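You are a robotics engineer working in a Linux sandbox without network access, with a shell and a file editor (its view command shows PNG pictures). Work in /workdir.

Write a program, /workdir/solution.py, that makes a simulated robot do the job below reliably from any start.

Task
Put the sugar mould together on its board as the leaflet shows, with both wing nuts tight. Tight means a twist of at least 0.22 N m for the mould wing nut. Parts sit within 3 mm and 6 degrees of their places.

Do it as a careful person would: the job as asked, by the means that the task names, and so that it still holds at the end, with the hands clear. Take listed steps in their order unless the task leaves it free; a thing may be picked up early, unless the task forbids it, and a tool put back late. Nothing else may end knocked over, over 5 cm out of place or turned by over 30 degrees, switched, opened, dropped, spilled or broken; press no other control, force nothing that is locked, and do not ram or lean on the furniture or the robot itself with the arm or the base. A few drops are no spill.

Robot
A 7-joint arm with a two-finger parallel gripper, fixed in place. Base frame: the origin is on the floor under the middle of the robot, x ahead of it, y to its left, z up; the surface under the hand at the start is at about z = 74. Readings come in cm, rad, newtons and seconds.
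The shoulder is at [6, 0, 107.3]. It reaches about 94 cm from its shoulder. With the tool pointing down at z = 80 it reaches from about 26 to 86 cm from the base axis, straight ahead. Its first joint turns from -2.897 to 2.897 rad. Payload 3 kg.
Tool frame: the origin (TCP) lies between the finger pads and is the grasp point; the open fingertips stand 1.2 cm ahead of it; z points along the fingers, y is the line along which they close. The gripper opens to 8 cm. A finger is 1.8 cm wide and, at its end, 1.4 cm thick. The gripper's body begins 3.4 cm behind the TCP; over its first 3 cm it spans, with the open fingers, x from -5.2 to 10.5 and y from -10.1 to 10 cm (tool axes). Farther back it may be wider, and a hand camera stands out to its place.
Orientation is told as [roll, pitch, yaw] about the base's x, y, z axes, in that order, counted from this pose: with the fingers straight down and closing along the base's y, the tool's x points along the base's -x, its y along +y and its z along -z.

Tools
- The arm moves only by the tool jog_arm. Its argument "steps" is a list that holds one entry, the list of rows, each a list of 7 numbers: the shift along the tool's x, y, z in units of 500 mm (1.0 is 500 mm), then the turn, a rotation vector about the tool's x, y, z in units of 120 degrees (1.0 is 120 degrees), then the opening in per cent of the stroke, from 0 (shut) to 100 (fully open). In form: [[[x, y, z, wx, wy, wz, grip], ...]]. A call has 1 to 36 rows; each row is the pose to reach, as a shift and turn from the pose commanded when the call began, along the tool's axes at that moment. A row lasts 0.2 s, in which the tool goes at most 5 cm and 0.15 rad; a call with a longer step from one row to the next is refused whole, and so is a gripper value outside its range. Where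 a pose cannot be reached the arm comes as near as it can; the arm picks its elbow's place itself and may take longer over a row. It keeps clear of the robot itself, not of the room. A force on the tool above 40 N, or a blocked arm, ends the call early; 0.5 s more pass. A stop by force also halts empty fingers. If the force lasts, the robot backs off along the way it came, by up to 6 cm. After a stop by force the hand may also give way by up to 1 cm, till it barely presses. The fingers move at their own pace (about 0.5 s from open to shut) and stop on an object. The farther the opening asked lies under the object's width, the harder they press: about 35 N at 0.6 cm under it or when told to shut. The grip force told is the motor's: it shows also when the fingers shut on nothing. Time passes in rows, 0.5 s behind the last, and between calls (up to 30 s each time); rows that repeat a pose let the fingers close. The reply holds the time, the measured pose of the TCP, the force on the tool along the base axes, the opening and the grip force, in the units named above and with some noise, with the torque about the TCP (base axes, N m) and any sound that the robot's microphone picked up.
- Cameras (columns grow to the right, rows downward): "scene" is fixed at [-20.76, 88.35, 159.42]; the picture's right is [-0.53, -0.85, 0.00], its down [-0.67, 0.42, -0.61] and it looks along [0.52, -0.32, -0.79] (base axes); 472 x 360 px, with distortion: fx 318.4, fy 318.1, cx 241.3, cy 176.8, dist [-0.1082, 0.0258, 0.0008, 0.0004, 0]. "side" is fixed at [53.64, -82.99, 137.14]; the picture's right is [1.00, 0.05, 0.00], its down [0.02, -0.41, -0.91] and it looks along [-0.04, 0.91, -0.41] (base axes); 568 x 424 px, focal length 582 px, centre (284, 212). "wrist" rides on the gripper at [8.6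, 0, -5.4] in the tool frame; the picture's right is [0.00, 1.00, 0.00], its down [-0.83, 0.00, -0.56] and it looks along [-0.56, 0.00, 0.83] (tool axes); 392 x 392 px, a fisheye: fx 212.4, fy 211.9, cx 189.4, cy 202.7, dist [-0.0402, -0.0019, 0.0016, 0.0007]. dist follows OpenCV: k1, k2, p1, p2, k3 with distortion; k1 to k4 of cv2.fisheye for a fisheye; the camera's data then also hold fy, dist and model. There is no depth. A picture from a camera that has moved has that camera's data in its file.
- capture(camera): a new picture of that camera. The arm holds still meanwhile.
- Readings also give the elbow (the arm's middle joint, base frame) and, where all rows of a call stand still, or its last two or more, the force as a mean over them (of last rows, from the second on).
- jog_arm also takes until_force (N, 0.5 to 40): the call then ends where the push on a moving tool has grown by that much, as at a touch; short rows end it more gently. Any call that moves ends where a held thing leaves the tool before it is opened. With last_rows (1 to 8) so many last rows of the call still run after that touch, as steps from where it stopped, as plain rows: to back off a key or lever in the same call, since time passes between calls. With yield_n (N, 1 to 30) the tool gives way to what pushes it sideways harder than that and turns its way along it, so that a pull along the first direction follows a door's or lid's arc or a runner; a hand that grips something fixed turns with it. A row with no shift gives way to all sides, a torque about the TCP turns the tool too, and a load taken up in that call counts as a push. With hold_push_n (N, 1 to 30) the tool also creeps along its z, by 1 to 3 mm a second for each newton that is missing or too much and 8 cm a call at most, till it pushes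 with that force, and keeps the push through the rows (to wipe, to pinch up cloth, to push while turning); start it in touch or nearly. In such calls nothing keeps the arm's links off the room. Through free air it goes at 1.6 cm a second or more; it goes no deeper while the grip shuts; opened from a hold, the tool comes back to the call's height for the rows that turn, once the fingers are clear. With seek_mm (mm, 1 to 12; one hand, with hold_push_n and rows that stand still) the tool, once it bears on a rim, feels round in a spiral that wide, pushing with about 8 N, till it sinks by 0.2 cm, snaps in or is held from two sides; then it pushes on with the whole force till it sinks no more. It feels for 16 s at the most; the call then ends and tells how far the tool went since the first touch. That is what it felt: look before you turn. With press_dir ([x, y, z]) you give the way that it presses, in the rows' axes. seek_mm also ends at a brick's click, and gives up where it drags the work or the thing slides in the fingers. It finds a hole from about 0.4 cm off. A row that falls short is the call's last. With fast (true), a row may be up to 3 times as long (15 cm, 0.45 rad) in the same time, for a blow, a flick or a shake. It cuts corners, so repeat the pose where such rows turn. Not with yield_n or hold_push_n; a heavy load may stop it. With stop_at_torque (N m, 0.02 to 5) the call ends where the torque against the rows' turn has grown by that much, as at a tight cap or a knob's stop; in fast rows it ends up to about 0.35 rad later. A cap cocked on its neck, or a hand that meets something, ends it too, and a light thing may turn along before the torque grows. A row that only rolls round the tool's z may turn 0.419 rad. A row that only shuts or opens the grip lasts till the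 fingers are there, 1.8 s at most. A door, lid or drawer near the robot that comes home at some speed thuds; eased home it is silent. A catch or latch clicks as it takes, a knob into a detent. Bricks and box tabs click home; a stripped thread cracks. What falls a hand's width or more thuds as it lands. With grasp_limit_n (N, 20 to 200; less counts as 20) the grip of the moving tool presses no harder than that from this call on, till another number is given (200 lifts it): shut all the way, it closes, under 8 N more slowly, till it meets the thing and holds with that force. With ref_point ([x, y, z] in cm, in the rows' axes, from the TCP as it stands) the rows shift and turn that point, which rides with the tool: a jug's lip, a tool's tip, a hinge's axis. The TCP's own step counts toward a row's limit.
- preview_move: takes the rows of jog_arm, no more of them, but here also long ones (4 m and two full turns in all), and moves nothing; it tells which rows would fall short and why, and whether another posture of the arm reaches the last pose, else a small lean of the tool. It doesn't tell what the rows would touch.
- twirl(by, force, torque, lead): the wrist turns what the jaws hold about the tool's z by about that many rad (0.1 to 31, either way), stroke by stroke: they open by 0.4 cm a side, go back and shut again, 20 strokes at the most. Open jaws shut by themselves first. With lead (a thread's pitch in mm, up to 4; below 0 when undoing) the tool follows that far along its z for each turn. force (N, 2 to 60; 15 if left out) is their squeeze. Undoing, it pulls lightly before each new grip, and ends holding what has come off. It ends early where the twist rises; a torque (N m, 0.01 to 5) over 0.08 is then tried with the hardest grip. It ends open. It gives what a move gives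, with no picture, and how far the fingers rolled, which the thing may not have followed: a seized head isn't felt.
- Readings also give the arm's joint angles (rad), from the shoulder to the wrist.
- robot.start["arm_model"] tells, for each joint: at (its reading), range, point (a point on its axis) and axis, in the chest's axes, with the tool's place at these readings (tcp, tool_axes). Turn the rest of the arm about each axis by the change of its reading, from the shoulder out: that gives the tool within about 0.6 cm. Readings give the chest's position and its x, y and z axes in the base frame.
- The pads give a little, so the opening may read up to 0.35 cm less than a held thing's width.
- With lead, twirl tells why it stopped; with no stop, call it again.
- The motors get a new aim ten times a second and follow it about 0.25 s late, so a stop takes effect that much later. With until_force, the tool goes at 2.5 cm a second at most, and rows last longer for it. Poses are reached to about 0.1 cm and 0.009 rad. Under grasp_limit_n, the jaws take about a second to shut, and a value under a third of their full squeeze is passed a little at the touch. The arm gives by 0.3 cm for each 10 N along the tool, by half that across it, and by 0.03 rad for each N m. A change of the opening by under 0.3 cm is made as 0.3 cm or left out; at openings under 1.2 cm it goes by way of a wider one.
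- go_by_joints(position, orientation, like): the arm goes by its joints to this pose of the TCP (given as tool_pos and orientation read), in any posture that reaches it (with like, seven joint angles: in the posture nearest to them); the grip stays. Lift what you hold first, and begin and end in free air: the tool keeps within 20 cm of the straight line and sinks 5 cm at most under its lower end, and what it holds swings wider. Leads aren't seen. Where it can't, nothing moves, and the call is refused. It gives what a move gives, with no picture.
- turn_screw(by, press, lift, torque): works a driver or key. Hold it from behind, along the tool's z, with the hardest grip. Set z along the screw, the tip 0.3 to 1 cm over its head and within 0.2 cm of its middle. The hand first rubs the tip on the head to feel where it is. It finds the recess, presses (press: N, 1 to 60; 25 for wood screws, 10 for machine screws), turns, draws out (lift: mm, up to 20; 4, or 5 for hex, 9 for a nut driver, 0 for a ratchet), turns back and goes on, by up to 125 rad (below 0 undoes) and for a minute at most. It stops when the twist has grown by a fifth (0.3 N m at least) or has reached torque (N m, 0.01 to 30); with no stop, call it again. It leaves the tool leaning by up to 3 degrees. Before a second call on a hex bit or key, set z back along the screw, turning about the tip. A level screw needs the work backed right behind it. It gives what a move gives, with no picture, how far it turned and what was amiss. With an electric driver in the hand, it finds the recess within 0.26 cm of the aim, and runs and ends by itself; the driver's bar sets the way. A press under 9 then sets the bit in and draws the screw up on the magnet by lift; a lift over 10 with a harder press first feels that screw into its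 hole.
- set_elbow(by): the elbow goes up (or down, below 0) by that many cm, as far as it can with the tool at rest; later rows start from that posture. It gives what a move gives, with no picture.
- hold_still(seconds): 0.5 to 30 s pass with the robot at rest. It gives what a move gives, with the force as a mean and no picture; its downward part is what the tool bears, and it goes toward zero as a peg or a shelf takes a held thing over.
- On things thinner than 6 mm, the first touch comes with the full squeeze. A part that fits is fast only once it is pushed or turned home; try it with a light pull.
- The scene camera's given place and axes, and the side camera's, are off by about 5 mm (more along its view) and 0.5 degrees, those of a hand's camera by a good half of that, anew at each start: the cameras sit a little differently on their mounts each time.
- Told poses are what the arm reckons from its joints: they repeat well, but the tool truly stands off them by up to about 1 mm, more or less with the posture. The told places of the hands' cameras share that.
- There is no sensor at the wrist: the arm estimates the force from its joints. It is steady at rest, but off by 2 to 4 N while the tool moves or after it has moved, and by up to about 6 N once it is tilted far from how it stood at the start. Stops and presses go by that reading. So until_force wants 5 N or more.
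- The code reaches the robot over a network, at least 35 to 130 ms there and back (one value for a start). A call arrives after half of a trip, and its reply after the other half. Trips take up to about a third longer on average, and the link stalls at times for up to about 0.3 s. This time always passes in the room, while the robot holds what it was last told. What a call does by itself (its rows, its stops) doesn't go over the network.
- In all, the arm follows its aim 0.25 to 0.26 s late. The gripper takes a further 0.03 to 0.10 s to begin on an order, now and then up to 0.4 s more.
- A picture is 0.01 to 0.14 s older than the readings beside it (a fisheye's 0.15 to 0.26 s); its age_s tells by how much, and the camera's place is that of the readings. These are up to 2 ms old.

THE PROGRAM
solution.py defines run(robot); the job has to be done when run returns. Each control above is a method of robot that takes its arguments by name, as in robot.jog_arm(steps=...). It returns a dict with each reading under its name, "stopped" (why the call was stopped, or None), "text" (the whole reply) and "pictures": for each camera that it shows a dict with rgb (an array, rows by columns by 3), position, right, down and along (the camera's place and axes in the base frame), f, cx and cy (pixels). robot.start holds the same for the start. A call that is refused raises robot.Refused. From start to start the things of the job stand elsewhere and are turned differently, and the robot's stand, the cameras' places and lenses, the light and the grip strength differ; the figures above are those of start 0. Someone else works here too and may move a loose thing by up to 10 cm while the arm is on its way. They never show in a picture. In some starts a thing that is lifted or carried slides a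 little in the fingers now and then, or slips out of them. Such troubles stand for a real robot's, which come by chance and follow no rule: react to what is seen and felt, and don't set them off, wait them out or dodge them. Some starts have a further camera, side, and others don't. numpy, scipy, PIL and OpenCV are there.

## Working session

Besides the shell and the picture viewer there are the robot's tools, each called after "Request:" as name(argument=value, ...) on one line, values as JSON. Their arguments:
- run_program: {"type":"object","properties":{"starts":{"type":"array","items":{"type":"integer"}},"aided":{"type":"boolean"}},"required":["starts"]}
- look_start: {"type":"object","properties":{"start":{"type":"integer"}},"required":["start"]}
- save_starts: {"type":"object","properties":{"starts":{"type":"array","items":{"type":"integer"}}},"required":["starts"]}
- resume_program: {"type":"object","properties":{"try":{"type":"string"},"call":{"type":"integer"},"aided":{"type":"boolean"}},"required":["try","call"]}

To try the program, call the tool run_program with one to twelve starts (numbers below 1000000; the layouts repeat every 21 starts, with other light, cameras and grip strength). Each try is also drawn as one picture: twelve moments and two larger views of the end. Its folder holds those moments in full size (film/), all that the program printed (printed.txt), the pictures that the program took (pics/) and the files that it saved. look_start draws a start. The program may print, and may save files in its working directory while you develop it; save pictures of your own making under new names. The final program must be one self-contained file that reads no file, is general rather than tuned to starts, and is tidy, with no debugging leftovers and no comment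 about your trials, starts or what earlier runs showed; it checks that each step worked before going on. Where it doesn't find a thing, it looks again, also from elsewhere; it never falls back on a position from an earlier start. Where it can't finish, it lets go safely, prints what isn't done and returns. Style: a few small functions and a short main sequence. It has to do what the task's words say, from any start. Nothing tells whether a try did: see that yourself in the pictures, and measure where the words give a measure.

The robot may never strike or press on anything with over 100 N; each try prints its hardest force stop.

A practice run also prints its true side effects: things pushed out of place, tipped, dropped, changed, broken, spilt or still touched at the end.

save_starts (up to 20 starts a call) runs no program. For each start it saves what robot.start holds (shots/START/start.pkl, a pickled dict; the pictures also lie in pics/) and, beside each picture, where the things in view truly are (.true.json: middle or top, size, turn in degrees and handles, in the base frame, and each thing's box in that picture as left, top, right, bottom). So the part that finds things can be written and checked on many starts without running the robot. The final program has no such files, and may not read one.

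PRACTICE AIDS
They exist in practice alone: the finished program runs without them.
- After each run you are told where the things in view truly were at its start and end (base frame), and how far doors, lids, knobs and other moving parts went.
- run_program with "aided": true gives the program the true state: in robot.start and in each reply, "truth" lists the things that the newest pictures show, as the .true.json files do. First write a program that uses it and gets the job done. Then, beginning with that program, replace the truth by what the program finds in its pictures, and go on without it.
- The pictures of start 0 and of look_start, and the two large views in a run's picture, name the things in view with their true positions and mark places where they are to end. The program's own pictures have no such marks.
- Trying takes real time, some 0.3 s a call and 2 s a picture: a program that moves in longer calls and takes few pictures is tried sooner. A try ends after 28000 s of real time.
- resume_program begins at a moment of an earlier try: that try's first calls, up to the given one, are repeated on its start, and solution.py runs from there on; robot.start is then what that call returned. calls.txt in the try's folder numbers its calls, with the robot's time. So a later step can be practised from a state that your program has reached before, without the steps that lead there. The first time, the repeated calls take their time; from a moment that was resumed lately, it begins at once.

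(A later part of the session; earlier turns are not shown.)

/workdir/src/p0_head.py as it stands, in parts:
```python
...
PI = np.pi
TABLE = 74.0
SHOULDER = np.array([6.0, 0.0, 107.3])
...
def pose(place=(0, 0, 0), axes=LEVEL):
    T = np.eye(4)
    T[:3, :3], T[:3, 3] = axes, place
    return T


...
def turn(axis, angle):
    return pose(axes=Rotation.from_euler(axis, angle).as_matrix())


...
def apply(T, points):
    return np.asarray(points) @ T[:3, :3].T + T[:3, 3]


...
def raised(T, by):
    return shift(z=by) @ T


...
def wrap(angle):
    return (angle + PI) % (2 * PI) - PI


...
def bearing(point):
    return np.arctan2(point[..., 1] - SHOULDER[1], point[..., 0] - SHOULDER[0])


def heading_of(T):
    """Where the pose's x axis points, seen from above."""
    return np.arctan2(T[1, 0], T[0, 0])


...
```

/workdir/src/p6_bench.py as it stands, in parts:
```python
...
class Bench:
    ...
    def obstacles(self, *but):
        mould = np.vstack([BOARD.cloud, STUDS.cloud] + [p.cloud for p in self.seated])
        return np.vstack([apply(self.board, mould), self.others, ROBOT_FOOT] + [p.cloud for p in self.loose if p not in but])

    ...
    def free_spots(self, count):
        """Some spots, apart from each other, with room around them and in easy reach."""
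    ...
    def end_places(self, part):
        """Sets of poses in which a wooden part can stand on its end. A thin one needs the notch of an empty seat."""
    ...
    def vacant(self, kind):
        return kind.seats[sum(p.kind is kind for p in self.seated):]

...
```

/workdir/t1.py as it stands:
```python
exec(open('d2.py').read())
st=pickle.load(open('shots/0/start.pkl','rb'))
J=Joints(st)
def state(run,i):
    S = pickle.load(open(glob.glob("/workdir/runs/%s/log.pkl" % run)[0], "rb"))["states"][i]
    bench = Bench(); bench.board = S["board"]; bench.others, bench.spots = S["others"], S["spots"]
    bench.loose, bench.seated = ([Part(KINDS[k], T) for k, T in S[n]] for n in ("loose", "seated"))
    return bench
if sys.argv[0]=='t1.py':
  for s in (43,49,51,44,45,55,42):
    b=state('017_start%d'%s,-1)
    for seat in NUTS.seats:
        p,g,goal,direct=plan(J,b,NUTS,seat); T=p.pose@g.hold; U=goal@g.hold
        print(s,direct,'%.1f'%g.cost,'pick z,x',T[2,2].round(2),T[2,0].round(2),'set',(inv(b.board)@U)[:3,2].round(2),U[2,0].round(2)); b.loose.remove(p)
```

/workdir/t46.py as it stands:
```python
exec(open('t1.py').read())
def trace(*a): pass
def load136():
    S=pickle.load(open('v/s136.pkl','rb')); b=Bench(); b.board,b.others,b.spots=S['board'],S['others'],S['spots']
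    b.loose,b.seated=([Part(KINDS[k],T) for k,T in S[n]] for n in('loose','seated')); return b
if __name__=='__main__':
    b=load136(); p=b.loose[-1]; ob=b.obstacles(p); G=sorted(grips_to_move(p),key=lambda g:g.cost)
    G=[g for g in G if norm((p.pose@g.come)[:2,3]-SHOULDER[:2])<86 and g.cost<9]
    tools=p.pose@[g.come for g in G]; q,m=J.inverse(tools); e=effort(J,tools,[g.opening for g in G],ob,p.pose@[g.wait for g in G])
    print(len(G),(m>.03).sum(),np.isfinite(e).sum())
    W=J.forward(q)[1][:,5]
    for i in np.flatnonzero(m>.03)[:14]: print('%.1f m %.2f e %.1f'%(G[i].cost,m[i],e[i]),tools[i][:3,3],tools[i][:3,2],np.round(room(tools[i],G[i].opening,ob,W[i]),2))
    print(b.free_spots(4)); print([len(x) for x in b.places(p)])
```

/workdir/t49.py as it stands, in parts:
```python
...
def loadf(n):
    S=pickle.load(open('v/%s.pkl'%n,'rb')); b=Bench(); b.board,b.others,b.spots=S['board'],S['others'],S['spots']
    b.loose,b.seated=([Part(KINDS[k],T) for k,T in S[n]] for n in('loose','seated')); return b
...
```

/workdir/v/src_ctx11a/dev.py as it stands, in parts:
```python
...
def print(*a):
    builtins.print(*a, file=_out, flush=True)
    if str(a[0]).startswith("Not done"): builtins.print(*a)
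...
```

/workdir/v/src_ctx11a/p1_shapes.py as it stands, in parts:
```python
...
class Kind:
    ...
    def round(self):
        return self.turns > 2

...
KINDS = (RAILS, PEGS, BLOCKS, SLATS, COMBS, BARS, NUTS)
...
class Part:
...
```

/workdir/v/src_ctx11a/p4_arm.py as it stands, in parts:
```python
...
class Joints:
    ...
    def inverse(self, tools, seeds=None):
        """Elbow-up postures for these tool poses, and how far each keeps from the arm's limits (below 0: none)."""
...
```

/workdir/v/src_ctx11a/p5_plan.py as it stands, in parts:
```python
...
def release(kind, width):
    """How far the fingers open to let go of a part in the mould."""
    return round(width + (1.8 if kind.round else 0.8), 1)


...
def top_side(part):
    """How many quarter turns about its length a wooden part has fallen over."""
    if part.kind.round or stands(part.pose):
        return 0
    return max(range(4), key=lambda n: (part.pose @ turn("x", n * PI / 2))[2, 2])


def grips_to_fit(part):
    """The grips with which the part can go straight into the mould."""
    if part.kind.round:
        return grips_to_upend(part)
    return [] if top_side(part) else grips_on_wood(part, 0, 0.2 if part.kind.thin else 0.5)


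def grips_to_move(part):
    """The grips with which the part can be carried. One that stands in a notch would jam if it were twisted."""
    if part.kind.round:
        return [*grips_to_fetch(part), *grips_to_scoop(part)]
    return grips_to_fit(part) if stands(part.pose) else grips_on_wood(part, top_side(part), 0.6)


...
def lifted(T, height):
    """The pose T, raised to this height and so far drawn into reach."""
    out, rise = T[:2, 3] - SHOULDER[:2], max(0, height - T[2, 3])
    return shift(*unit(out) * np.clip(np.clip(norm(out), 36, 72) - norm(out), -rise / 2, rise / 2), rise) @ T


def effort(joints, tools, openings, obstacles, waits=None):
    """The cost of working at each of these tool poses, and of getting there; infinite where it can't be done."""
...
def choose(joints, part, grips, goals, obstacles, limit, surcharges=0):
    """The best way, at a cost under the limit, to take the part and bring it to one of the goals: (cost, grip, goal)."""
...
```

```bash
cd /workdir; sed -n 1041,1550p solution.py
```

```text
                yield share + credit - (0.01 * norm(gap(lost.pose, T)[3:]) if fallen else 0), Part(kind, T)

    def take_stock(self, views, lost=None):
        """Finds the loose parts and whatever else stands on the table. lost is a part, as last seen, that may have fallen."""
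        chart = Chart(views, self.board, (-66, 66), (-23, 40))
        leaflet = find_leaflet(chart)
        on_leaflet = apply(inv(leaflet), chart.cells(0))
        chart.free = (abs(on_leaflet[..., 0]) > 22) | (on_leaflet[..., 1] < -1)
        found = [c for kind in KINDS if self.vacant(kind) for c in self.candidates(chart, kind, lost)]
        fixed, self.loose = [Part(p.kind, self.board @ p.pose) for p in self.seated], []
        for _, part in sorted(found, key=lambda c: -c[0]):
            if sum(p.kind is part.kind for p in self.loose) < len(self.vacant(part.kind)):
                self.loose += [part] * (not any(part.overlaps(p) for p in fixed + self.loose))
        pale = chart.paint(["pale", "deck"], 1.4) * chart.free * off_board(chart) * (chart.y > -20)
        racks = chart.cells(1.4)[::3, ::3][ndimage.binary_opening(pale > 0.5, iterations=2)[::3, ::3]]
        stand = chart.match(pale, PEG_STAND, shift(), 1)[0][1]
        bare = ndimage.binary_closing(chart.paint(["table"], 0)[::5, ::5] > 0.5, iterations=3)
        self.spots = chart.cells(0)[::5, ::5][ndimage.binary_erosion(bare, iterations=4)]
        self.others = np.vstack([apply(leaflet, LEAFLET.cloud), racks, apply(stand, PEG_STAND.cloud)])


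# ---------------------------------------------------------------- getting about

class Mishap(Exception):
    """A step did not work out."""


def clearance(arm, postures, obstacles):
    """How far the hand and its load keep from things in these postures."""
    tools, points, _ = arm.joints.forward(postures)
    opening, load = round(max(arm.opening, arm.grip), 1), arm.held
    space = min(min(room(T, opening, obstacles, wrist, TABLE + 3)) for T, wrist in zip(tools, points[:, 5]))
    for T in tools @ load.pose if load else []:
        close = obstacles[norm(obstacles - T[:3, 3], axis=1) < 20]
        space = min(space, load.kind.shape.distance(apply(inv(T), close)).min(initial=9),
                    apply(T, load.kind.shape.corners)[:, 2].min() - TABLE - 3)
    return space


def travel(arm, goal, obstacles=np.empty((0, 3))):
    """Brings the tool to the goal: up, across by the joints, and down, by the lowest way that is clear."""
    ways = []
    for height in TABLE + np.array([12, 16, 21, 27, 34, 42, 50]):
        start, end = lifted(arm.tool, height), lifted(goal, height)
        (first,), margin_first = arm.joints.inverse([start], [arm.q])
        (last,), margin_last = arm.joints.inverse([end])
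        postures = np.linspace(first, last, int((abs(last - first) * (3, 3, 3, 2, 1, 1, 1)).max() / 0.12) + 2)
        space = min(clearance(arm, postures, obstacles), 2.5) - 10 * (min(margin_first, margin_last) < 0.05)
        ways.append((space, start, postures, end))
        if space == 2.5:
            break
    _, start, postures, end = max(ways, key=lambda w: w[0])
    arm.move(start)
    if arm.reply["stopped"] or not (arm.swing(postures, end) and arm.move(goal, goal)):
        raise Mishap("the arm was stopped on its way")


def camera_at(place, heading, pitch):
    """The tool pose that puts the wrist camera at this place, drawn into easy reach."""
    out = place[:2] - SHOULDER[:2]
    spot = SHOULDER[:2] + unit(out) * np.clip(norm(out), 30, 68)
    return flat(*spot, heading, place[2]) @ turn("y", -pitch) @ FINGERS_DOWN @ shift(-8.6, 0, 5.4)


# ---------------------------------------------------------------- looking round

def sight_board(views, rejected):
    """The likeliest place of the board in the views, with its y axis pointing away from the robot."""
    chart = Chart(views, flat(*SHOULDER[:2]), (-81, 81), (-81, 81), 0.6)
    wood = chart.paint(["deck", "pale", "brown"], DECK) - chart.paint(["table"], DECK)
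    for _, T in chart.match(wood, BOARD, shift(), 8, rim=3):
        if 30 < norm(T[:2, 3] - SHOULDER[:2]) < 75 and all(norm(T[:3, 3] - U[:3, 3]) > 8 for U in rejected):
            return T if T[:2, 1] @ (T[:2, 3] - SHOULDER[:2]) > 0 else T @ turn("z", PI)
    raise Mishap("the board was not found")


def find_board(arm):
    """Finds the board and, from pictures taken all round it, how the wrist camera truly sits on the hand."""
    pictures, rejected = arm.robot.start["pictures"], []
    overviews = [View(pictures["scene"]), View(pictures["wrist"], arm.opening)]
    for _ in range(5):
        board = sight_board(overviews, rejected)
        travel(arm, camera_at(board[:3, 3] + (0, 0, 40), bearing(board[:3, 3]), -0.35))
        overviews.append(arm.look())
        board = sight_board(overviews, rejected)
        board, share = fit(BOARD, board, overviews[-1:], (1, 1, 0.5, 0.01, 0.01, 0.05), (2, 1, 0.5, 0.2), ground=["table"])
        if share < 0.45:
            rejected.append(board)
            continue
        views = []
        for x, heading, pitch in ((0, -1.57, 0), (9, 0, 0), (0, 0, 0.55), (-9, 0, 0), (0, 1.57, 0), (0, 3, 0), (0, 3, 0.45)):
            spot = apply(board, (x, 0, 18))
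            travel(arm, flat(*spot[:2], bearing(spot) + heading, spot[2]) @ turn("y", pitch) @ FINGERS_DOWN)
            views.append(arm.look())
        board = flat(*board[:2, 3], heading_of(board))
        board, share = fit(BOARD, board, views, (1, 1, 0.1, 0.002, 0.002, 0.05), (2, 1, 0.5, 0.3, 0.15, 0.06, 0.06),
                           ground=["table"], mount_spread=(0.3, 0.3, 0.3, 0.01, 0.01, 0.01))
        if share > 0.8:
            arm.mount = views[0].mount
            return board
    raise Mishap("the board was not found")


def follow_board(bench, views):
    """Finds the board again if it has been shifted."""
    for guess in (lambda: bench.board, lambda: sight_board(views, [])):
        T = flat(*guess()[:2, 3], heading_of(guess()), bench.board[2, 3])
        T, share = fit(bench.mould(), T, near(views, T), (1, 1, 0, 0, 0, 0.05), (1.0, 0.5, 0.2, 0.08), ground=["table"])
        if share > 0.45:
            bench.board = T if norm(gap(bench.board, T) * (1, 1, 1, 0, 0, 15)) > 0.2 else bench.board
            return


def survey(arm, bench, lost=None):
    """Looks the whole table over from above, each time from other places, and from close by where a part was lost."""
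    aside, views = (0, 7, -7)[bench.surveys % 3], []
    stations = [(x + aside, 18, 34, 0) for x in range(-46, 47, 23)] + [(x + aside, -10, 31, -0.26) for x in range(46, -47, -23)]
    if lost:
        x, y, _ = apply(inv(bench.board), lost.pose[:3, 3])
        stations = [(x + dx, min(y + dy, 12), 24, -0.15) for dx, dy in ((-8, -5), (0, 3), (8, -5))] + stations
    lowest = max([p.cloud[:, 2].max() for p in bench.loose], default=TABLE) - TABLE + 14
    arm.grip, bench.surveys = 8.0, bench.surveys + 1
    for x, y, z, pitch in stations:
        place = apply(bench.board, (x, y, max(z, lowest)))
        with contextlib.suppress(Mishap):
            travel(arm, camera_at(place, heading_of(bench.board) + PI / 2, pitch), bench.obstacles())
        views.append(arm.look())
    follow_board(bench, views)
    bench.take_stock(views, lost)


# ---------------------------------------------------------------- handling parts

GRIPPED = (0.06, 0.04, 0.02, 0.006, 0.002, 0.006)       # how far a part may lie off the pose that the grip gave it
POSTURE = (0.15, 0.15, 0.06, 0.002, 0.002, 0.005)       # how far the mould may seem to shift with the arm's posture
# Offsets from a seat, away from the camera (which judges distance worst) and across. A pressed nut draws back a little.
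AIMS = {PEGS: [(0, 0), (0.35, 0), (-0.35, 0)], NUTS: [(0.09, 0), (0.27, 0), (0.12, 0.17), (0.12, -0.17), (-0.09, 0), (0.12, 0)]}


def lower(arm, *poses, force=9):
    """Comes down through the poses, the last bit very gently. False if something was in the way."""
    *_, before, end = arm.tool, *poses
    way = gap(end, before)
    nearly = end @ nudge(way * min(1, 0.9 / (norm(way[:3]) + 1e-6)))
    return arm.follow(line([arm.tool, *poses[:-1], nearly], 0.4) + line([nearly, end], 0.13) + [end], until_force=force)


def sight_closely(view, bench, part):
    """Where the view has a loose part, or None if it isn't about where it was."""
    kind, was = part.kind, part.pose
    others = [(p.kind.shape, p.pose) for p in bench.loose if p is not part] + [(bench.mould(), bench.board)]
    guesses, slack = part.settlings(), np.array(kind.slack)
    if not kind.round and stands(was):
        slack[3:5] = 0.02
    elif not kind.round:
        guesses += [was @ shift(x) for along in np.arange(1.5, 10, 1.5) for x in both(along)]
    reaches = (0.8, 0.4, 0.15, 0.06) if was[2, 3] < TABLE + 5 else (0.3, 0.15, 0.06)
    T, share = search(kind.shape, guesses, 0.65, [view], slack, reaches, others, GROUND, LEVEL)
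    enough = 0.3 if kind.round and hue(Part(kind, T), [view], others) > 0.4 else 0.45
    return T if share > enough and norm(gap(was, T)[:3]) < 1.3 else None


def approach(arm, bench, part, grip):
    """Waits over the part and looks at it from close by. False if it lies so differently that the grip won't do.

    A part that is not seen from there is trusted only once a new survey has found it in the same place.
    """
    was, arm.grip = part.pose, grip.opening
    travel(arm, was @ grip.wait, bench.obstacles())
    T = sight_closely(arm.look(), bench, part)
    if T is not None:
        part.pose = T
    elif all(norm(was[:3, 3] - place) > 0.7 for place in bench.doubted):
        bench.doubted.append(was[:3, 3])
        raise Mishap("the %s is no longer where it was" % part.kind.name)
    moved = gap(was, part.pose)
    return norm(moved[:3]) < 0.6 and norm(moved[3:]) < 0.15


def take(arm, bench, part, grip):
    """Comes down on the part, grips and lifts it. A nut is kept away from the cells, where no finger could reach it."""
    kind, tool = part.kind, part.pose @ grip.come
    scoops = apply(tool, hand(grip.opening)[0].corners)[:, 2].min() < TABLE + 0.15
    lower(arm, part.pose @ grip.wait @ nudge(0.2 * gap(grip.wait, grip.come)), raised(tool, -0.45 * scoops))
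    if norm((arm.tool - tool)[:3, 3]) > 0.4:
        raise Mishap("the fingers met something beside the %s" % kind.name)
    arm.set_grip(0)
    if abs(arm.opening + 0.1 - grip.width) > 0.45:
        raise Mishap("the fingers missed the %s" % kind.name)
    view = arm.look()
    hold = grip.hold @ nudge(gap(tool, arm.tool) * (1, 0, 1, 0, 1, 0))
    T, _ = fit(kind.shape, arm.tool @ inv(hold), [view], kind.slide if kind.round else GRIPPED, (0.2, 0.1, 0.05))
    bench.loose.remove(part)
    arm.held, arm.origin = Part(kind, inv(arm.tool) @ T), T
    aside = shift(*bench.way_off(T[:3, 3]) * (kind is NUTS)) @ arm.tool
    arm.move(raised(arm.tool, 2), raised(aside, 2.5), raised(aside, HOVER), step=1.0)
    if arm.reply["stopped"]:
        raise Mishap("the %s did not come up" % kind.name)


def check_hold(arm):
    """Looks how the part lies in the fingers, for it may have slid. Gives the view."""
    view, held = arm.look(), arm.held
    kind, T = held.kind, view.tool @ held.pose
    if arm.opening < 0.3:
        raise Mishap("the %s slipped out of the fingers" % kind.name)
    scatter = np.random.default_rng(0).normal(0, 1.5, (10 if kind.round else 4, 6))
    guesses = [T] + [T @ nudge(six * kind.slide) for six in scatter]
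    slid, slid_share = search(kind.shape, guesses, 0.55, [view], kind.slide, (0.5, 0.3, 0.3, 0.15, 0.06, 0.04))
    firm, share = fit(kind.shape, T, [view], GRIPPED, (0.2, 0.1, 0.05))
    held.pose = inv(view.tool) @ (slid if kind.round or slid_share > share + 0.12 else firm)
    return view


def locate_mould(view, bench, part):
    """Where this view has the board; the part (base frame) may hide some of it."""
    board, share = fit(bench.mould(), bench.board, [view], POSTURE, (0.3, 0.15, 0.06, 0.04), [(part.kind.shape, part.pose)])
    if share < 0.25:
        raise Mishap("the board is no longer where it was")
    return board


def feel_in(arm, width=3):
    """Presses lightly and feels round till the held part sinks."""
    down = arm.tool[:3, :3].T @ (0, 0, -1)
    arm.follow([arm.tool] * 2, hold_push_n=8, seek_mm=width, press_dir=down.tolist())


def line_up(arm, bench, seat, height):
    """Brings the held part to this height over its seat (board's frame). Gives the seat as seen from there."""
    held = arm.held
    for _ in range(4):
        view = check_hold(arm)
        seen = locate_mould(view, bench, Part(held.kind, arm.tool @ held.pose)) @ seat
        goal, foot = raised(seen, height) @ inv(held.pose), apply(held.pose @ inv(seen), Part(held.kind, seen).foot)
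        miss = apply(goal, foot) - apply(arm.tool, foot)
        if norm(miss[:2]) < 0.05 and abs(miss[2]) < 0.5 and norm(gap(goal, arm.tool)[3:]) < 0.012:
            break
        arm.settle(goal, foot)
    return seen


def sink(arm, bench, seat, stop, next_stop, feel):
    """Lines the held part up at one stop and lowers it to the next. If it sticks or strays it is lifted again: False."""
    held, nut = arm.held, arm.held.kind is NUTS
    goal, enough = raised(line_up(arm, bench, seat, stop), next_stop), 0.03 if nut else 0.25

    def off():
        return (arm.tool @ held.pose - goal)[:3, 3]

    lower(arm, raised(arm.tool, -off()[2] - 0.15 * (next_stop == held.kind.stops[-1])))
    if nut:
        check_hold(arm)
    for _ in range(3 * feel):
        if off()[2] > enough:
            feel_in(arm)
            check_hold(arm)
            enough = 0.25
    if off()[2] > 1.2 * enough or (nut and norm(off()[:2]) > 0.5):
        arm.move(raised(arm.tool, held.kind.stops[0] - next_stop - off()[2]), step=0.5)
        return False
    return True


def set_in(arm, bench, seat):
    """Lowers the held part into its seat (board's frame).

    A wooden part that sticks is felt in. A peg or nut would twist in the fingers, so it is tapped down at several aims.
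    """
    held, stops, aims = arm.held, arm.held.kind.stops, AIMS.get(arm.held.kind, [(0, 0)])
    travel(arm, bench.board @ raised(seat, stops[0] + 2) @ inv(held.pose), bench.obstacles())
    across = (inv(bench.board) @ arm.tool)[:3, 1] * (1, 1, 0)
    for n, aim in enumerate(aims, 1):
        place = shift(*aim @ unit(np.array([np.cross(across, (0, 0, 1)), across]))) @ seat
        if all(sink(arm, bench, place, *pair, n == len(aims) and held.kind is not PEGS) for pair in zip(stops, stops[1:])):
            return
    raise Mishap("the %s would not go in" % held.kind.name)


def let_go(arm, opening):
    """Opens the fingers and draws them off, first the way they point."""
    arm.set_grip(opening)
    arm.held, off = None, arm.tool @ shift(z=-2.5)
    arm.move(off, raised(off, HOVER - 2.5), step=0.8)


def set_down(arm, bench, place, opening):
    """Lays the held part down at this pose. A thin part that is to stand on its end goes into a notch of the mould."""
    held = arm.held
    if held.kind.thin and stands(place):
        set_in(arm, bench, inv(bench.board) @ place)
    else:
        travel(arm, raised(place, 2) @ inv(held.pose), bench.obstacles())
        check_hold(arm)
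        arm.settle(raised(place, 1) @ inv(held.pose), held.pose[:3, 3])
        lower(arm, raised(arm.tool, -1.12), force=7)
    bench.loose.append(Part(held.kind, shift(*(arm.tool @ held.pose - place)[:2, 3]) @ place))
    let_go(arm, opening)


def slide(arm, part, touch, goal):
    """Feels for the part's top, or for the table behind it, with the shut fingers and slides the part to the goal."""
    tool, way = part.pose @ touch.come, (goal - part.pose)[:3, 3]
    on_top = apply(tool, hand(0)[0].corners)[:, 2].min() > part.foot[2] + 0.5
    if lower(arm, raised(tool, 0.6), force=7):
        arm.move(raised(tool, -1.0), step=0.13, until_force=7)
    start = raised(arm.tool, -0.2 if on_top else 0.3)
    arm.move(start, step=0.1)
    arm.move(shift(*way) @ start, step=0.4, until_force=20)
    clear = shift(*-0.5 * unit(way)) @ raised(arm.tool, 0.5)
    arm.move(clear, raised(clear, HOVER), step=1.0)
    part.pose = goal


def press_home(arm, bench, top):
    """Pushes down on this point (board's frame) with the shut fingers. Gives how far above it they were stopped."""
    top, arm.grip = apply(bench.board, top), 0.0
    tool = flat(*top[:2], bearing(top), top[2] + 1.2) @ FINGERS_DOWN
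    travel(arm, raised(tool, 4.5), bench.obstacles())
    lower(arm, raised(tool, -0.25), force=25)
    proud = arm.tool[2, 3] - tool[2, 3]
    arm.move(raised(tool, 4))
    return proud


def inspect(view, bench, kind, guesses, spread):
    """Finds a part in the mould. Gives the board's pose, the part's in the board's frame, and the share of edges seen."""
    board = locate_mould(view, bench, Part(kind, bench.board @ guesses[0]))
    T, share = search(kind.shape, board @ guesses, 0.5, [view], spread, (0.3, 0.15, 0.06, 0.04), [(bench.mould(), board)])
    return board, inv(board) @ T, share


def sits(arm, bench, part, press):
    """Whether the part (board's frame) sits in its seat, after it has been pressed home if that is asked."""
    kind = part.kind
    proud = press_home(arm, bench, apply(part.pose, (4 * (kind is not PEGS), 0, kind.shape.high[2]))) if press else 0
    view = arm.look()
    board, T, share = inspect(view, bench, kind, [part.pose], (0.1, 0.1, 0.05, 0.01, 0.005, 0.01 * (kind is not PEGS)))
    coloured = hue(Part(kind, board @ T), [view], [(bench.mould(), board)])
    return proud < 0.25 and norm(gap(part.pose, T)[:3]) < 0.3 and (coloured > 0.4 if kind is PEGS else share > 0.5)


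# ---------------------------------------------------------------- the wing nuts

FORK, FORK_OPEN = 2.2, 5.4      # openings that take the hub between the fingers, and that clear the wings
TAKE_UP = 0.73                  # how far the fork turns before it meets the wings
TWIST = 0.45                    # N m, twice what counts as tight


def fork_at(board, nut):
    """The tool's pose with a finger on either side of the hub of a nut (board's frame)."""
    return board @ flat(*nut[:2, 3], heading_of(nut), nut[2, 3] + 1.65) @ FINGERS_DOWN


def stroke(arm):
    """Turns the nut on by its wings, as far as the wrist goes. True if it came tight on the way."""
    arm.set_grip(FORK)
    if arm.roll(arm.joints.high[6] - 0.5 - arm.q[6], 0.14, stop_at_torque=TWIST):
        return False
    for _ in range(3):
        arm.follow([arm.tool @ turn("z", 0.07)] * 5)
        if arm.reply["finger_force"] > 8 and arm.reply["moment"][2] > TWIST:
            return True
    return False


def wind_back(arm, tool):
    """Rolls the wrist back as far as it goes, to stand at this pose or half a turn from it."""
    back = -(gap(tool, arm.tool)[5] % PI)
    arm.roll(back + PI * np.ceil((arm.joints.low[6] + 0.3 - arm.q[6] - back) / PI))
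    arm.move(min(tool, tool @ turn("z", PI), key=lambda T: abs(gap(arm.tool, T)[5])), step=0.5)


def start_thread(arm, board, nut):
    """Lifts a nut that has slid down its stud without taking the thread, and sets it on the stud's tip anew."""
    wind_back(arm, fork_at(board, nut.pose @ turn("z", PI / 2 + FACET)))
    arm.set_grip(0)
    start = raised(arm.tool, NUTS.stops[-1])
    arm.move(raised(start, 0.3), step=0.1, until_force=9)
    arm.move(raised(start, -0.15), step=0.05, until_force=7)
    arm.set_grip(FORK_OPEN)


def screw_down(arm, bench, nut):
    """Runs a nut down its stud and tightens it. The fingers push on its wings like a fork."""
    seat, arm.grip, tight, idle = NUTS.seats[0][2, 3], FORK_OPEN, False, 0
    forks = [fork_at(bench.board, nut.pose @ turn("z", a)) for a in (0, PI)]
    travel(arm, raised(forks[arm.joints.inverse(forks)[1].argmax()], 3), bench.obstacles())
    for _ in range(45):
        view, height = arm.look(), nut.pose[2, 3] - seat
        guesses = [raised(nut.pose, h - height) for h in (height, 0, NUTS.stops[-1])]
        board, nut.pose, _ = inspect(view, bench, NUTS, guesses, (0, 0, 0.2, 0, 0, 0.2))
        there, down = hue(Part(NUTS, board @ nut.pose), [view]) > 0.25, nut.pose[2, 3] < seat + 0.2
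        if tight or not there:
            break
        idle += down
        if idle > 7:
            start_thread(arm, board, nut)
            nut.pose, idle = raised(nut.pose, NUTS.stops[-1]), 0
            continue
        wind_back(arm, fork_at(board, nut.pose))
        tight = stroke(arm)
        yaw = heading_of(inv(board) @ arm.tool) + TAKE_UP
        nut.pose = flat(*nut.pose[:2, 3], yaw, max(seat, nut.pose[2, 3] - 0.06))
        arm.set_grip(FORK_OPEN)
    let_go(arm, FORK_OPEN)
    if not (there and tight and down):
        raise Mishap("the wing nut does not come down tight")


# ---------------------------------------------------------------- the job

def best_turn(arm, bench, goal):
    """The goal of a round part, turned about the upright to suit how the part has come to lie in the fingers."""
    kind = arm.held.kind
    goals = np.array([goal @ turn("z", 2 * PI * i / kind.turns) for i in range(kind.turns)])
    costs = effort(arm.joints, goals @ inv(arm.held.pose), [release(kind, arm.opening)] * kind.turns, bench.obstacles())
    if np.isinf(costs.min()):
        raise Mishap("the %s lies too far askew in the fingers" % kind.name)
    return goals[costs.argmin()]


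def fetch(arm, bench, kind, seat):
    """Gets a part into the fingers such that it can go to the seat. Gives the seat, turned to suit, and the grip."""
    for _ in range(10):
        part, grip, goal, direct = plan(arm.joints, bench, kind, seat)
        if not approach(arm, bench, part, grip):
            continue
        if not grip.width:
            slide(arm, part, grip, goal)
            survey(arm, bench, part)
            continue
        take(arm, bench, part, grip)
        if direct:
            goal = best_turn(arm, bench, goal) if kind.round else goal
            return raised(inv(bench.board) @ goal, -kind.stops[-1]), grip
        set_down(arm, bench, goal, release(part.kind, grip.width))
    raise Mishap("the %s could not be taken the right way" % kind.name)


def install(arm, bench, kind, seat):
    """Puts one part in its seat and checks that it sits there."""
    part = fell_in = bench.claim(kind, seat)
    if not part:
        seat, grip = fetch(arm, bench, kind, seat)
        set_in(arm, bench, seat)
        let_go(arm, release(kind, grip.width))
        part = Part(kind, raised(seat, kind.stops[-1] * (kind is NUTS)))
    if kind is NUTS:
        screw_down(arm, bench, part)
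    elif not sits(arm, bench, part, kind is PEGS or fell_in):
        raise Mishap("the %s does not sit in its place" % kind.name)
    bench.seated.append(part)


def spare_place(arm, bench, opening):
    """Where to leave the held part: rather where it came from, but a nut just over the table, for it may sit askew."""
    held, nut = arm.held, arm.held.kind is NUTS
    spare = [raised(T, 1.0 * nut) for spot in bench.free_spots(2) for T in bench.places_at(spot, held, [arm.origin])]
    places = np.array([arm.origin] + spare)
    costs = effort(arm.joints, raised(places, 1.0 * nut) @ inv(held.pose), [opening] * len(places), bench.obstacles())
    costs[0] += 10 if nut and arm.origin[2, 3] > TABLE + 5 else -2
    return places[costs.argmin()]


def free_hand(arm, bench):
    """Puts down what the fingers still hold, and draws them off."""
    opening = min(8.0, round(arm.opening + 1.0, 1))
    try:
        if arm.held and arm.opening > 0.3:
            return set_down(arm, bench, spare_place(arm, bench, opening), opening)
    except Mishap:
        lower(arm, raised(arm.tool, TABLE + 1.5 - arm.tool[2, 3]), force=7)
    let_go(arm, opening)


def fill(arm, bench, kind, seat):
    """Installs a part. After a mishap it frees the hand, looks the table over and tries again."""
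    lost = None
    for tries_left in range(7, -1, -1):
        try:
            if lost:
                survey(arm, bench, lost)
            return install(arm, bench, kind, seat)
        except (Mishap, arm.robot.Refused) as mishap:
            lost = Part(arm.held.kind, arm.tool @ arm.held.pose) if arm.held else Part(kind, shift(*arm.tool[:3, 3]))
            free_hand(arm, bench)
            if not tries_left:
                raise
            print("Trying again, because %s." % mishap)


def assemble(arm, bench):
    """Fills the seats in the leaflet's order."""
    for kind in KINDS:
        for seat in bench.vacant(kind):
            fill(arm, bench, kind, seat)


def run(robot):
    arm, bench = Arm(robot), Bench()
    try:
        bench.board = find_board(arm)
        survey(arm, bench)
        assemble(arm, bench)
        print("The mould is put together and both wing nuts are tight.")
    except (Mishap, robot.Refused) as mishap:
        left = ["%d x %s" % (len(bench.vacant(kind)), kind.name) for kind in KINDS if bench.vacant(kind)]
        print("Not done, because %s. Still to be fitted: %s." % (mishap, ", ".join(left)))
    arm.move(lifted(arm.tool, TABLE + 30))
```

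```bash
cd /workdir; cat t48.py; echo ------; cat t49.py; echo ------; diff -r src v/src_ctx11a; cat mkf.sh; ls v/f_*.pkl; ls runs/071* | head -30
```

```text
"random drops, offline chains"
__name__='x'; exec(open('t46.py').read())
def chain(b,kind):
    out=[]
    for _ in range(8):
        try: p,g,goal,direct=plan(J,b,kind,b.vacant(kind)[0])
        except Mishap as e: return out+['FAIL']
        out.append('direct' if direct else ('relay' if p.kind is kind else 'clear') if g.width else 'slide')
        if direct: return out
        p.pose=goal
    return out+['LOOP']
if sys.argv[1]=='136':
    t0=time.time(); print(chain(load136(),COMBS),time.time()-t0); sys.exit()
rng=np.random.default_rng(int(sys.argv[1])); T0=time.time()
runs=[d[5:] for d in glob.glob('runs/0*_start*') if int(d[5:8]) in (49,52,54,62)]
while time.time()-T0<float(sys.argv[2]):
    r=runs[rng.integers(len(runs))]; SS=pickle.load(open('runs/%s/log.pkl'%r,'rb'))['states']
    kind=KINDS[rng.choice([0,0,1,2,3,4,4,5,5,6])]; ok=[]
    for i,S in enumerate(SS):
        n=[sum(k==j for k,_ in S['seated']) for j in range(7)]; cur=[j for j in range(7) if n[j]<len(KINDS[j].seats)][0]
        if KINDS[cur] is kind and n[cur]==len(kind.seats)-1: ok.append(i)
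    if not ok: continue
    b=state(r,ok[0]); ps=[p for p in b.loose if p.kind is kind]
    if len(ps)!=1: continue
    p=ps[0]; ob=b.obstacles(p); ob=ob[ob[:,2]<TABLE+4]; hull=ConvexHull(b.spots[:,:2]).equations
    for _ in range(200):
        u=rng.uniform(0,1)**2; c=(1-u)*p.pose[:2,3]+u*b.board[:2,3]+rng.normal(0,7,2)
        T=flat(*c,rng.uniform(0,2*PI),b.board[2,3])@kind.shape.resting(kind.rests[rng.integers(len(kind.rests))])
        low=ob.copy(); low[:,2]=TABLE+.4
        if kind.shape.distance(apply(inv(T),low)).min()>.2 and (hull[:,:2]@c+hull[:,2]).max()<3 and norm(c-SHOULDER[:2])<92: break
    else: continue
    p.pose=T; t0=time.time(); S=dict(board=b.board,others=b.others,spots=b.spots,loose=[(KINDS.index(q.kind),q.pose) for q in b.loose],seated=[(KINDS.index(q.kind),q.pose) for q in b.seated])
    res=chain(b,kind); tag='%s_%d'%(sys.argv[1],time.time()-T0)
    if res[-1]!='direct': pickle.dump(S,open('v/f_%s.pkl'%tag,'wb'))
    print(tag,r,kind.name,'at',apply(inv(b.board),np.r_[c,74])[:2].round(0),'r %.0f'%norm(c-SHOULDER[:2]),'up',T[2,:3].round(1),' '.join(res),'%.0fs'%(time.time()-t0),flush=True)
------
__name__='x'; exec(open('t46.py').read())
def loadf(n):
    S=pickle.load(open('v/%s.pkl'%n,'rb')); b=Bench(); b.board,b.others,b.spots=S['board'],S['others'],S['spots']
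    b.loose,b.seated=([Part(KINDS[k],T) for k,T in S[n]] for n in('loose','seated')); return b
if sys.argv[0]=='t49.py':
  for n in sys.argv[2:]:
    b=loadf(n); kind=[k for k in KINDS if b.vacant(k)][0]
    for _ in range(int(sys.argv[1])):
        t0=time.time()
        try: p,g,goal,direct=plan(J,b,kind,b.vacant(kind)[0])
        except Mishap as e: print(n,e); break
        print(n,p.kind.name,'direct' if direct else 'relay' if g.width else 'SLIDE','cost %.1f w %.1f'%(g.cost,g.width),'at',apply(inv(b.board),p.pose[:3,3]).round(1),'to',apply(inv(b.board),goal[:3,3]).round(1),'up',goal[2,:3].round(1),'x',(inv(b.board)@goal)[:3,0].round(1),'r %.0f'%norm(goal[:2,3]-SHOULDER[:2]),'%.0fs'%(time.time()-t0),flush=True)
        if direct: break
        p.pose=goal
------
diff -r src/p6_bench.py v/src_ctx11a/p6_bench.py
50,53d49
<     def table_places(self, part, rests):
<         """A set of such poses for each of the four best spots that have any."""
<         return list(itertools.islice(filter(None, (self.places_at(spot, part, rests) for spot in self.free_spots(12))), 4))
< 
65c61
<         return self.table_places(part, [rest])
---
>         return [self.places_at(spot, part, [rest]) for spot in self.free_spots(4)]
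71c67
<             return self.table_places(part, [turn("y", a) for a in both(PI / 2)])
---
>             return [self.places_at(spot, part, [turn("y", a) for a in both(PI / 2)]) for spot in self.free_spots(4)]
#!/bin/sh
cat src/p[0-9]*.py | grep -v '^ *trace(' > solution.py
v/f_1_274.pkl
v/f_1_332.pkl
v/f_1_70.pkl
v/f_2_13.pkl
v/f_2_210.pkl
v/f_2_96.pkl
runs/071_start136:
calls.txt
film
film.png
pics
printed.txt
solution.py

runs/071_start137:
calls.txt
film
film.png
pics
printed.txt
solution.py

runs/071_start138:
calls.txt
film
film.png
pics
printed.txt
solution.py

runs/071_start139:
calls.txt
film
film.png
pics
printed.txt
```

```bash
cd /workdir; cat t46.py; cat > t50.py <<'E'
__name__='x'; exec(open('t49.py').read().split("if sys.argv[0]")[0])
n=sys.argv[1]; b=loadf(n); kind=[k for k in KINDS if b.vacant(k)][0]
seat=b.vacant(kind)[0]
goals=[b.board@raised(seat,kind.stops[-1])@turn('z',2*PI*i/kind.turns) for i in range(kind.turns)]
part=[p for p in b.loose if p.kind is kind][0]
print('board',b.board[:2,3].round(1),'r',norm(b.board[:2,3]-SHOULDER[:2]).round(1),'heading vs bearing',np.degrees(wrap(heading_of(b.board)+PI/2-bearing(b.board[:3,3]))).round(0))
print('part',part.pose[:3,3].round(1),'top_side',top_side(part),'r',norm(part.pose[:2,3]-SHOULDER[:2]).round(1))
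ob=b.obstacles(part)
for places in b.end_places(part):
    for T in places:
        p=Part(kind,T)
        c,g,goal=choose(J,p,grips_to_fit(p),goals,ob,30)
        print('place',apply(inv(b.board),T[:3,3]).round(1),(inv(b.board)@T)[:3,2].round(1),'onward %.1f'%c)
        for sp in b.free_spots(3)[:1]:
            pass
        c2,g2,_=choose(J,part,grips_to_move(part),[T],ob,30)
        print('     in %.1f'%c2)
E
timeout 500 python t50.py s136
```

```text
exec(open('t1.py').read())
def trace(*a): pass
def load136():
    S=pickle.load(open('v/s136.pkl','rb')); b=Bench(); b.board,b.others,b.spots=S['board'],S['others'],S['spots']
    b.loose,b.seated=([Part(KINDS[k],T) for k,T in S[n]] for n in('loose','seated')); return b
if __name__=='__main__':
    b=load136(); p=b.loose[-1]; ob=b.obstacles(p); G=sorted(grips_to_move(p),key=lambda g:g.cost)
    G=[g for g in G if norm((p.pose@g.come)[:2,3]-SHOULDER[:2])<86 and g.cost<9]
    tools=p.pose@[g.come for g in G]; q,m=J.inverse(tools); e=effort(J,tools,[g.opening for g in G],ob,p.pose@[g.wait for g in G])
    print(len(G),(m>.03).sum(),np.isfinite(e).sum())
    W=J.forward(q)[1][:,5]
    for i in np.flatnonzero(m>.03)[:14]: print('%.1f m %.2f e %.1f'%(G[i].cost,m[i],e[i]),tools[i][:3,3],tools[i][:3,2],np.round(room(tools[i],G[i].opening,ob,W[i]),2))
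    print(b.free_spots(4)); print([len(x) for x in b.places(p)])
board [66.1  6.9] r 60.5 heading vs bearing -6.0
part [78.2 55.4 74.4] top_side 3 r 91.0
place [-10.    2.4  15.2] [-1.  0.  0.] onward 4.0
     in 30.0
place [-12.8   2.4  15.2] [ 1. -0.  0.] onward 3.3
     in 30.0
place [-12.8   2.4  15.2] [ 1. -0.  0.] onward 3.3
     in 30.0
place [-10.    2.4  15.2] [-1.  0.  0.] onward 4.0
     in 30.0
place [12.8  2.4 15.2] [-1.  0.  0.] onward 3.3
     in 30.0
place [10.   2.4 15.2] [ 1. -0.  0.] onward 2.9
     in 30.0
place [10.   2.4 15.2] [ 1. -0.  0.] onward 2.9
     in 30.0
place [12.8  2.4 15.2] [-1.  0.  0.] onward 3.3
     in 30.0
```

```bash
cd /workdir; cat > t51.py <<'E'
__name__='x'; exec(open('t49.py').read().split("if sys.argv[0]")[0])
n=sys.argv[1]; b=loadf(n); kind=[k for k in KINDS if b.vacant(k)][0]
part=[p for p in b.loose if p.kind is kind][0]
ob=b.obstacles(part)
G=sorted(grips_to_move(part),key=lambda g:g.cost); G=[g for g in G if g.cost<7]
print(len(G))
for T in b.end_places(part)[0]:
    tools=T@[g.hold for g in G]
    q,m=J.inverse(tools)
    m5=np.minimum(m,J.inverse(raised(tools,5),q)[1])
    m14=np.minimum(m5,J.inverse([lifted(U,U[2,3]+14) for U in tools],q)[1])
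    e=effort(J,tools,[release(kind,g.width) for g in G],ob)
    print(apply(inv(b.board),T[:3,3]).round(1),(inv(b.board)@T)[:3,:3].round(0).tolist(),(m>.03).sum(),(m5>.03).sum(),(m14>.03).sum(),np.isfinite(e).sum(), 'tool z of cheapest',(inv(b.board)@tools[0])[:3,2].round(1))
    for i in np.flatnonzero(np.isfinite(e))[:3]: print('    cost %.1f e %.1f'%(G[i].cost,e[i]),tools[i][:3,3].round(0),tools[i][:3,2].round(2))
E
timeout 500 python t51.py s136; timeout 200 python t49.py 4 s136
```

```text
444
[-10.    2.4  15.2] [[0.0, -0.0, -1.0], [-0.0, 1.0, 0.0], [1.0, 0.0, 0.0]] 0 0 0 0 tool z of cheapest [-0.  -1.  -0.2]
[-12.8   2.4  15.2] [[-0.0, -0.0, 1.0], [0.0, -1.0, -0.0], [1.0, 0.0, 0.0]] 22 22 22 22 tool z of cheapest [ 0.   1.  -0.2]
    cost 3.4 e 0.6 [67. 18. 96.] [ 0.83  0.   -0.56]
    cost 3.6 e 0.6 [67. 18. 96.] [ 0.83  0.   -0.56]
    cost 4.6 e 0.6 [ 67.  18. 100.] [ 0.83  0.   -0.56]
[-12.8   2.4  15.2] [[0.0, -0.0, 1.0], [-0.0, 1.0, -0.0], [-1.0, 0.0, 0.0]] 0 0 0 0 tool z of cheapest [ 0.  -1.   0.2]
[-10.    2.4  15.2] [[-0.0, -0.0, -1.0], [0.0, -1.0, 0.0], [-1.0, 0.0, 0.0]] 22 22 22 22 tool z of cheapest [-0.   1.   0.2]
    cost 3.4 e 0.6 [67. 18. 96.] [ 0.83  0.   -0.56]
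    cost 3.6 e 0.6 [67. 18. 96.] [ 0.83  0.   -0.56]
    cost 4.6 e 0.6 [ 67.  18. 100.] [ 0.83  0.   -0.56]
[12.8  2.4 15.2] [[0.0, -0.0, -1.0], [-0.0, 1.0, 0.0], [1.0, 0.0, 0.0]] 0 0 0 0 tool z of cheapest [-0.  -1.  -0.2]
[10.   2.4 15.2] [[-0.0, -0.0, 1.0], [0.0, -1.0, -0.0], [1.0, 0.0, 0.0]] 0 0 0 0 tool z of cheapest [ 0.   1.  -0.2]
[10.   2.4 15.2] [[0.0, -0.0, 1.0], [-0.0, 1.0, -0.0], [-1.0, 0.0, 0.0]] 0 0 0 0 tool z of cheapest [ 0.  -1.   0.2]
[12.8  2.4 15.2] [[-0.0, -0.0, -1.0], [0.0, -1.0, 0.0], [-1.0, 0.0, 0.0]] 0 0 0 0 tool z of cheapest [-0.   1.   0.2]
s136 long comb relay cost 3.0 w 2.8 at [-48.6  12.1   0.3] to [38.5 21.3  0.4] up [0. 1. 0.] x [0.9 0.4 0. ] r 87 11s
s136 long comb relay cost 3.0 w 2.8 at [38.5 21.3  0.4] to [51.6  0.8  0.4] up [0. 1. 0.] x [-0.1  1.   0. ] r 76 12s
s136 long comb relay cost 3.0 w 2.8 at [51.6  0.8  0.4] to [38.5 21.3  0.4] up [0. 1. 0.] x [0.9 0.4 0. ] r 87 12s
s136 long comb relay cost 3.0 w 2.8 at [38.5 21.3  0.4] to [51.6  0.8  0.4] up [0. 1. 0.] x [-0.1  1.   0. ] r 76 11s
```

```bash
cd /workdir; for d in runs/0[4-7]*_start*; do f=$d/printed.txt; [ -f $f ] || continue; l=$(grep -a -E "^Not done|is put together" $f | tail -1 | cut -c1-110); n=$(grep -a -c "Trying again" $f); echo "${d#runs/} retries=$n $l"; done | tail -95
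```

```text
040_start29 retries=0 
041_start6 retries=0 
042_start6 retries=0 
043_start6 retries=0 
044_start29 retries=0 
045_start84 retries=0 
045_start85 retries=0 
045_start86 retries=0 
045_start87 retries=0 Not done, because no way was found to take the locking peg. Still to be fitted: 1 x locking peg, 2 x end block
045_start88 retries=0 Not done, because the wing nut is no longer where it was. Still to be fitted: 1 x wing nut.
045_start89 retries=0 
045_start90 retries=0 
045_start91 retries=0 
045_start92 retries=0 
045_start93 retries=0 
046_start88 retries=0 
047_start87 retries=0 
048_start87 retries=0 
049_start100 retries=0 
049_start101 retries=0 
049_start102 retries=0 Not done, because no way was found to take the cross slat. Still to be fitted: 1 x cross slat, 2 x long comb, 
049_start103 retries=0 
049_start94 retries=0 
049_start95 retries=0 
049_start96 retries=0 
049_start97 retries=0 
049_start98 retries=0 
049_start99 retries=0 
050_start102 retries=0 
051_start102 retries=0 
052_start105 retries=0 
052_start106 retries=0 
052_start107 retries=0 
052_start108 retries=0 
052_start109 retries=0 
052_start110 retries=0 
052_start111 retries=0 
052_start112 retries=0 
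052_start113 retries=0 
052_start114 retries=0 Not done, because the fingers missed the wing nut. Still to be fitted: 1 x wing nut.
053_start114 retries=0 
054_start115 retries=0 Not done, because the arm was stopped on its way. Still to be fitted: 1 x cross slat, 2 x long comb, 2 x clamp
054_start116 retries=0 
054_start117 retries=0 
054_start118 retries=0 
054_start119 retries=0 
054_start120 retries=0 
054_start121 retries=0 
054_start122 retries=0 
054_start123 retries=0 Not done, because no way was found to take the wing nut. Still to be fitted: 2 x wing nut.
054_start124 retries=0 
055_start123 retries=0 
056_start123 retries=0 
057_start123 retries=0 
058_start123 retries=0 
059_start115 retries=0 
060_start115 retries=0 
061_start115 retries=0 
062_start126 retries=0 
062_start127 retries=0 
062_start128 retries=0 Not done, because the wing nut is no longer where it was. Still to be fitted: 1 x wing nut.
062_start129 retries=0 
062_start130 retries=0 
062_start131 retries=0 
062_start132 retries=0 
062_start133 retries=0 
062_start134 retries=0 
062_start135 retries=0 
063_start128 retries=0 
064_start128 retries=0 
065_start128 retries=0 
066_start128 retries=0 
067_start128 retries=0 
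068_start128 retries=0 
069_start128 retries=0 
070_start128 retries=0 
071_start136 retries=13 Not done, because no way was found to take the long comb. Still to be fitted: 1 x long comb, 2 x clamp bar, 2 
071_start137 retries=1 The mould is put together and both wing nuts are tight.
071_start138 retries=2 The mould is put together and both wing nuts are tight.
071_start139 retries=4 The mould is put together and both wing nuts are tight.
071_start140 retries=0 The mould is put together and both wing nuts are tight.
071_start141 retries=0 The mould is put together and both wing nuts are tight.
071_start142 retries=1 The mould is put together and both wing nuts are tight.
071_start143 retries=2 The mould is put together and both wing nuts are tight.
071_start144 retries=3 The mould is put together and both wing nuts are tight.
071_start146 retries=0 The mould is put together and both wing nuts are tight.
```

```bash
cd /workdir; cat runs/071_start136/printed.txt; tail -42 runs/071_start136/calls.txt | cut -c1-200 | head -24
```

```text
Trying again, because the arm was stopped on its way.
Trying again, because the side rail does not sit in its place.
Trying again, because the locking peg does not sit in its place.
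Trying again, because the fingers missed the locking peg.
Trying again, because the end block did not come up.
Trying again, because the arm was stopped on its way.
Trying again, because no way was found to take the long comb.
Trying again, because no way was found to take the long comb.
Trying again, because no way was found to take the long comb.
Trying again, because no way was found to take the long comb.
Trying again, because no way was found to take the long comb.
Trying again, because no way was found to take the long comb.
Trying again, because no way was found to take the long comb.
Not done, because no way was found to take the long comb. Still to be fitted: 1 x long comb, 2 x clamp bar, 2 x wing nut.
1636 2582.4 s go_by_joints
1637 2583.5 s jog_arm
1638 2583.6 s capture
1639 2584.6 s jog_arm
1640 2585.8 s go_by_joints
1641 2587.0 s jog_arm
1642 2587.0 s capture
1643 2588.0 s jog_arm
1644 2589.3 s go_by_joints
1645 2590.5 s jog_arm
1646 2590.5 s capture
1647 2591.5 s jog_arm
1648 2592.8 s go_by_joints
1649 2594.0 s jog_arm
1650 2594.0 s capture
1651 2595.0 s jog_arm
1652 2596.9 s go_by_joints
1653 2598.8 s jog_arm
1654 2598.8 s capture
1655 2599.8 s jog_arm
1656 2601.0 s go_by_joints
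1657 2602.2 s jog_arm
1658 2602.2 s capture
1659 2603.2 s jog_arm
```

```bash
cd /workdir; cat > t52.py <<'E'
__name__='x'; exec(open('t49.py').read().split("if sys.argv[0]")[0])
for n in sys.argv[1:]:
  b=loadf(n); kind=[k for k in KINDS if b.vacant(k)][0]
  part=[p for p in b.loose if p.kind is kind][0]
  ob=b.obstacles(part); ends=sum(b.end_places(part),[])
  for places in b.places(part):
    for T in places:
        p=Part(kind,T); t0=time.time()
        c,g,_=choose(J,p,grips_to_move(p),ends,ob,16); t1=time.time()
        c2,g2,_=choose(J,part,grips_to_move(part),[T],ob,16)
        print(n,apply(inv(b.board),T[:3,3]).round(0),'r %.0f'%norm(T[:2,3]-SHOULDER[:2]),'head %.0f'%np.degrees(wrap(heading_of(T)-bearing(T[:3,3]))),'onward %.1f (%.1fs) in %.1f'%(c,t1-t0,c2),flush=True)
E
timeout 560 python t52.py s136 f_1_274
```

```text
s136 [38. 19.  0.] r 85 head 90 onward 16.0 (2.8s) in 16.0
s136 [40. 19.  0.] r 85 head 136 onward 16.0 (4.0s) in 16.0
s136 [40. 21.  0.] r 88 head -90 onward 16.0 (2.8s) in 16.0
s136 [38. 21.  0.] r 87 head -46 onward 16.0 (3.9s) in 5.8
s136 [52.  1.  0.] r 76 head 44 onward 16.0 (3.9s) in 5.6
s136 [54.  1.  0.] r 78 head -134 onward 16.0 (4.1s) in 16.0
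s136 [-36.  15.   0.] r 87 head -1 onward 16.0 (4.2s) in 5.7
s136 [-35.  15.   0.] r 86 head 44 onward 16.0 (3.4s) in 16.0
s136 [-34.  17.   0.] r 87 head -179 onward 16.0 (4.1s) in 16.0
s136 [-35.  17.   0.] r 88 head -134 onward 16.0 (3.4s) in 16.0
s136 [50. 17.  0.] r 88 head 44 onward 16.0 (2.8s) in 6.7
s136 [52. 17.  0.] r 90 head -134 onward 16.0 (2.9s) in 16.0
f_1_274 [-49.   2.   0.] r 84 head 90 onward 16.0 (2.8s) in 16.0
f_1_274 [-49.   3.   0.] r 84 head 136 onward 16.0 (3.3s) in 5.1
f_1_274 [-51.   4.   0.] r 87 head -90 onward 16.0 (2.6s) in 16.0
f_1_274 [-51.   3.   0.] r 86 head -46 onward 16.0 (3.3s) in 5.0
f_1_274 [38. 19.  0.] r 85 head 90 onward 16.0 (2.9s) in 16.0
f_1_274 [40. 19.  0.] r 86 head 136 onward 16.0 (3.9s) in 6.4
f_1_274 [40. 21.  0.] r 88 head -90 onward 16.0 (2.6s) in 16.0
f_1_274 [38. 21.  0.] r 88 head -46 onward 16.0 (3.8s) in 5.5
f_1_274 [52.  2.  0.] r 77 head 44 onward 16.0 (4.0s) in 3.8
f_1_274 [54.  2.  0.] r 79 head -134 onward 16.0 (3.7s) in 3.8
f_1_274 [50. 17.  0.] r 88 head 44 onward 16.0 (2.8s) in 6.9
f_1_274 [52. 17.  0.] r 90 head -134 onward 16.0 (2.7s) in 16.0
```

```bash
cd /workdir; cat > t53.py <<'E'
__name__='x'; exec(open('t49.py').read().split("if sys.argv[0]")[0])
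ims=[]
for n in sys.argv[1:]:
  b=loadf(n); im=np.full((600,500,3),255,np.uint8)
  def px(p): return (int(20+ (p[0]+0)*4.4),int(300-p[1]*3.9))
  for p in b.spots: cv2.circle(im,px(p),1,(0,200,0),-1)
  for p in b.obstacles(): cv2.circle(im,px(p),1,(120,120,120) if p[2]<TABLE+8 else (220,180,180),-1)
  for p in b.free_spots(12): cv2.circle(im,px(p),4,(0,0,255),-1)
  ims.append(im)
cv2.imwrite('v/a.jpg',np.hstack(ims))
E
python t53.py s136 f_1_274
```

```text
(no output)
```

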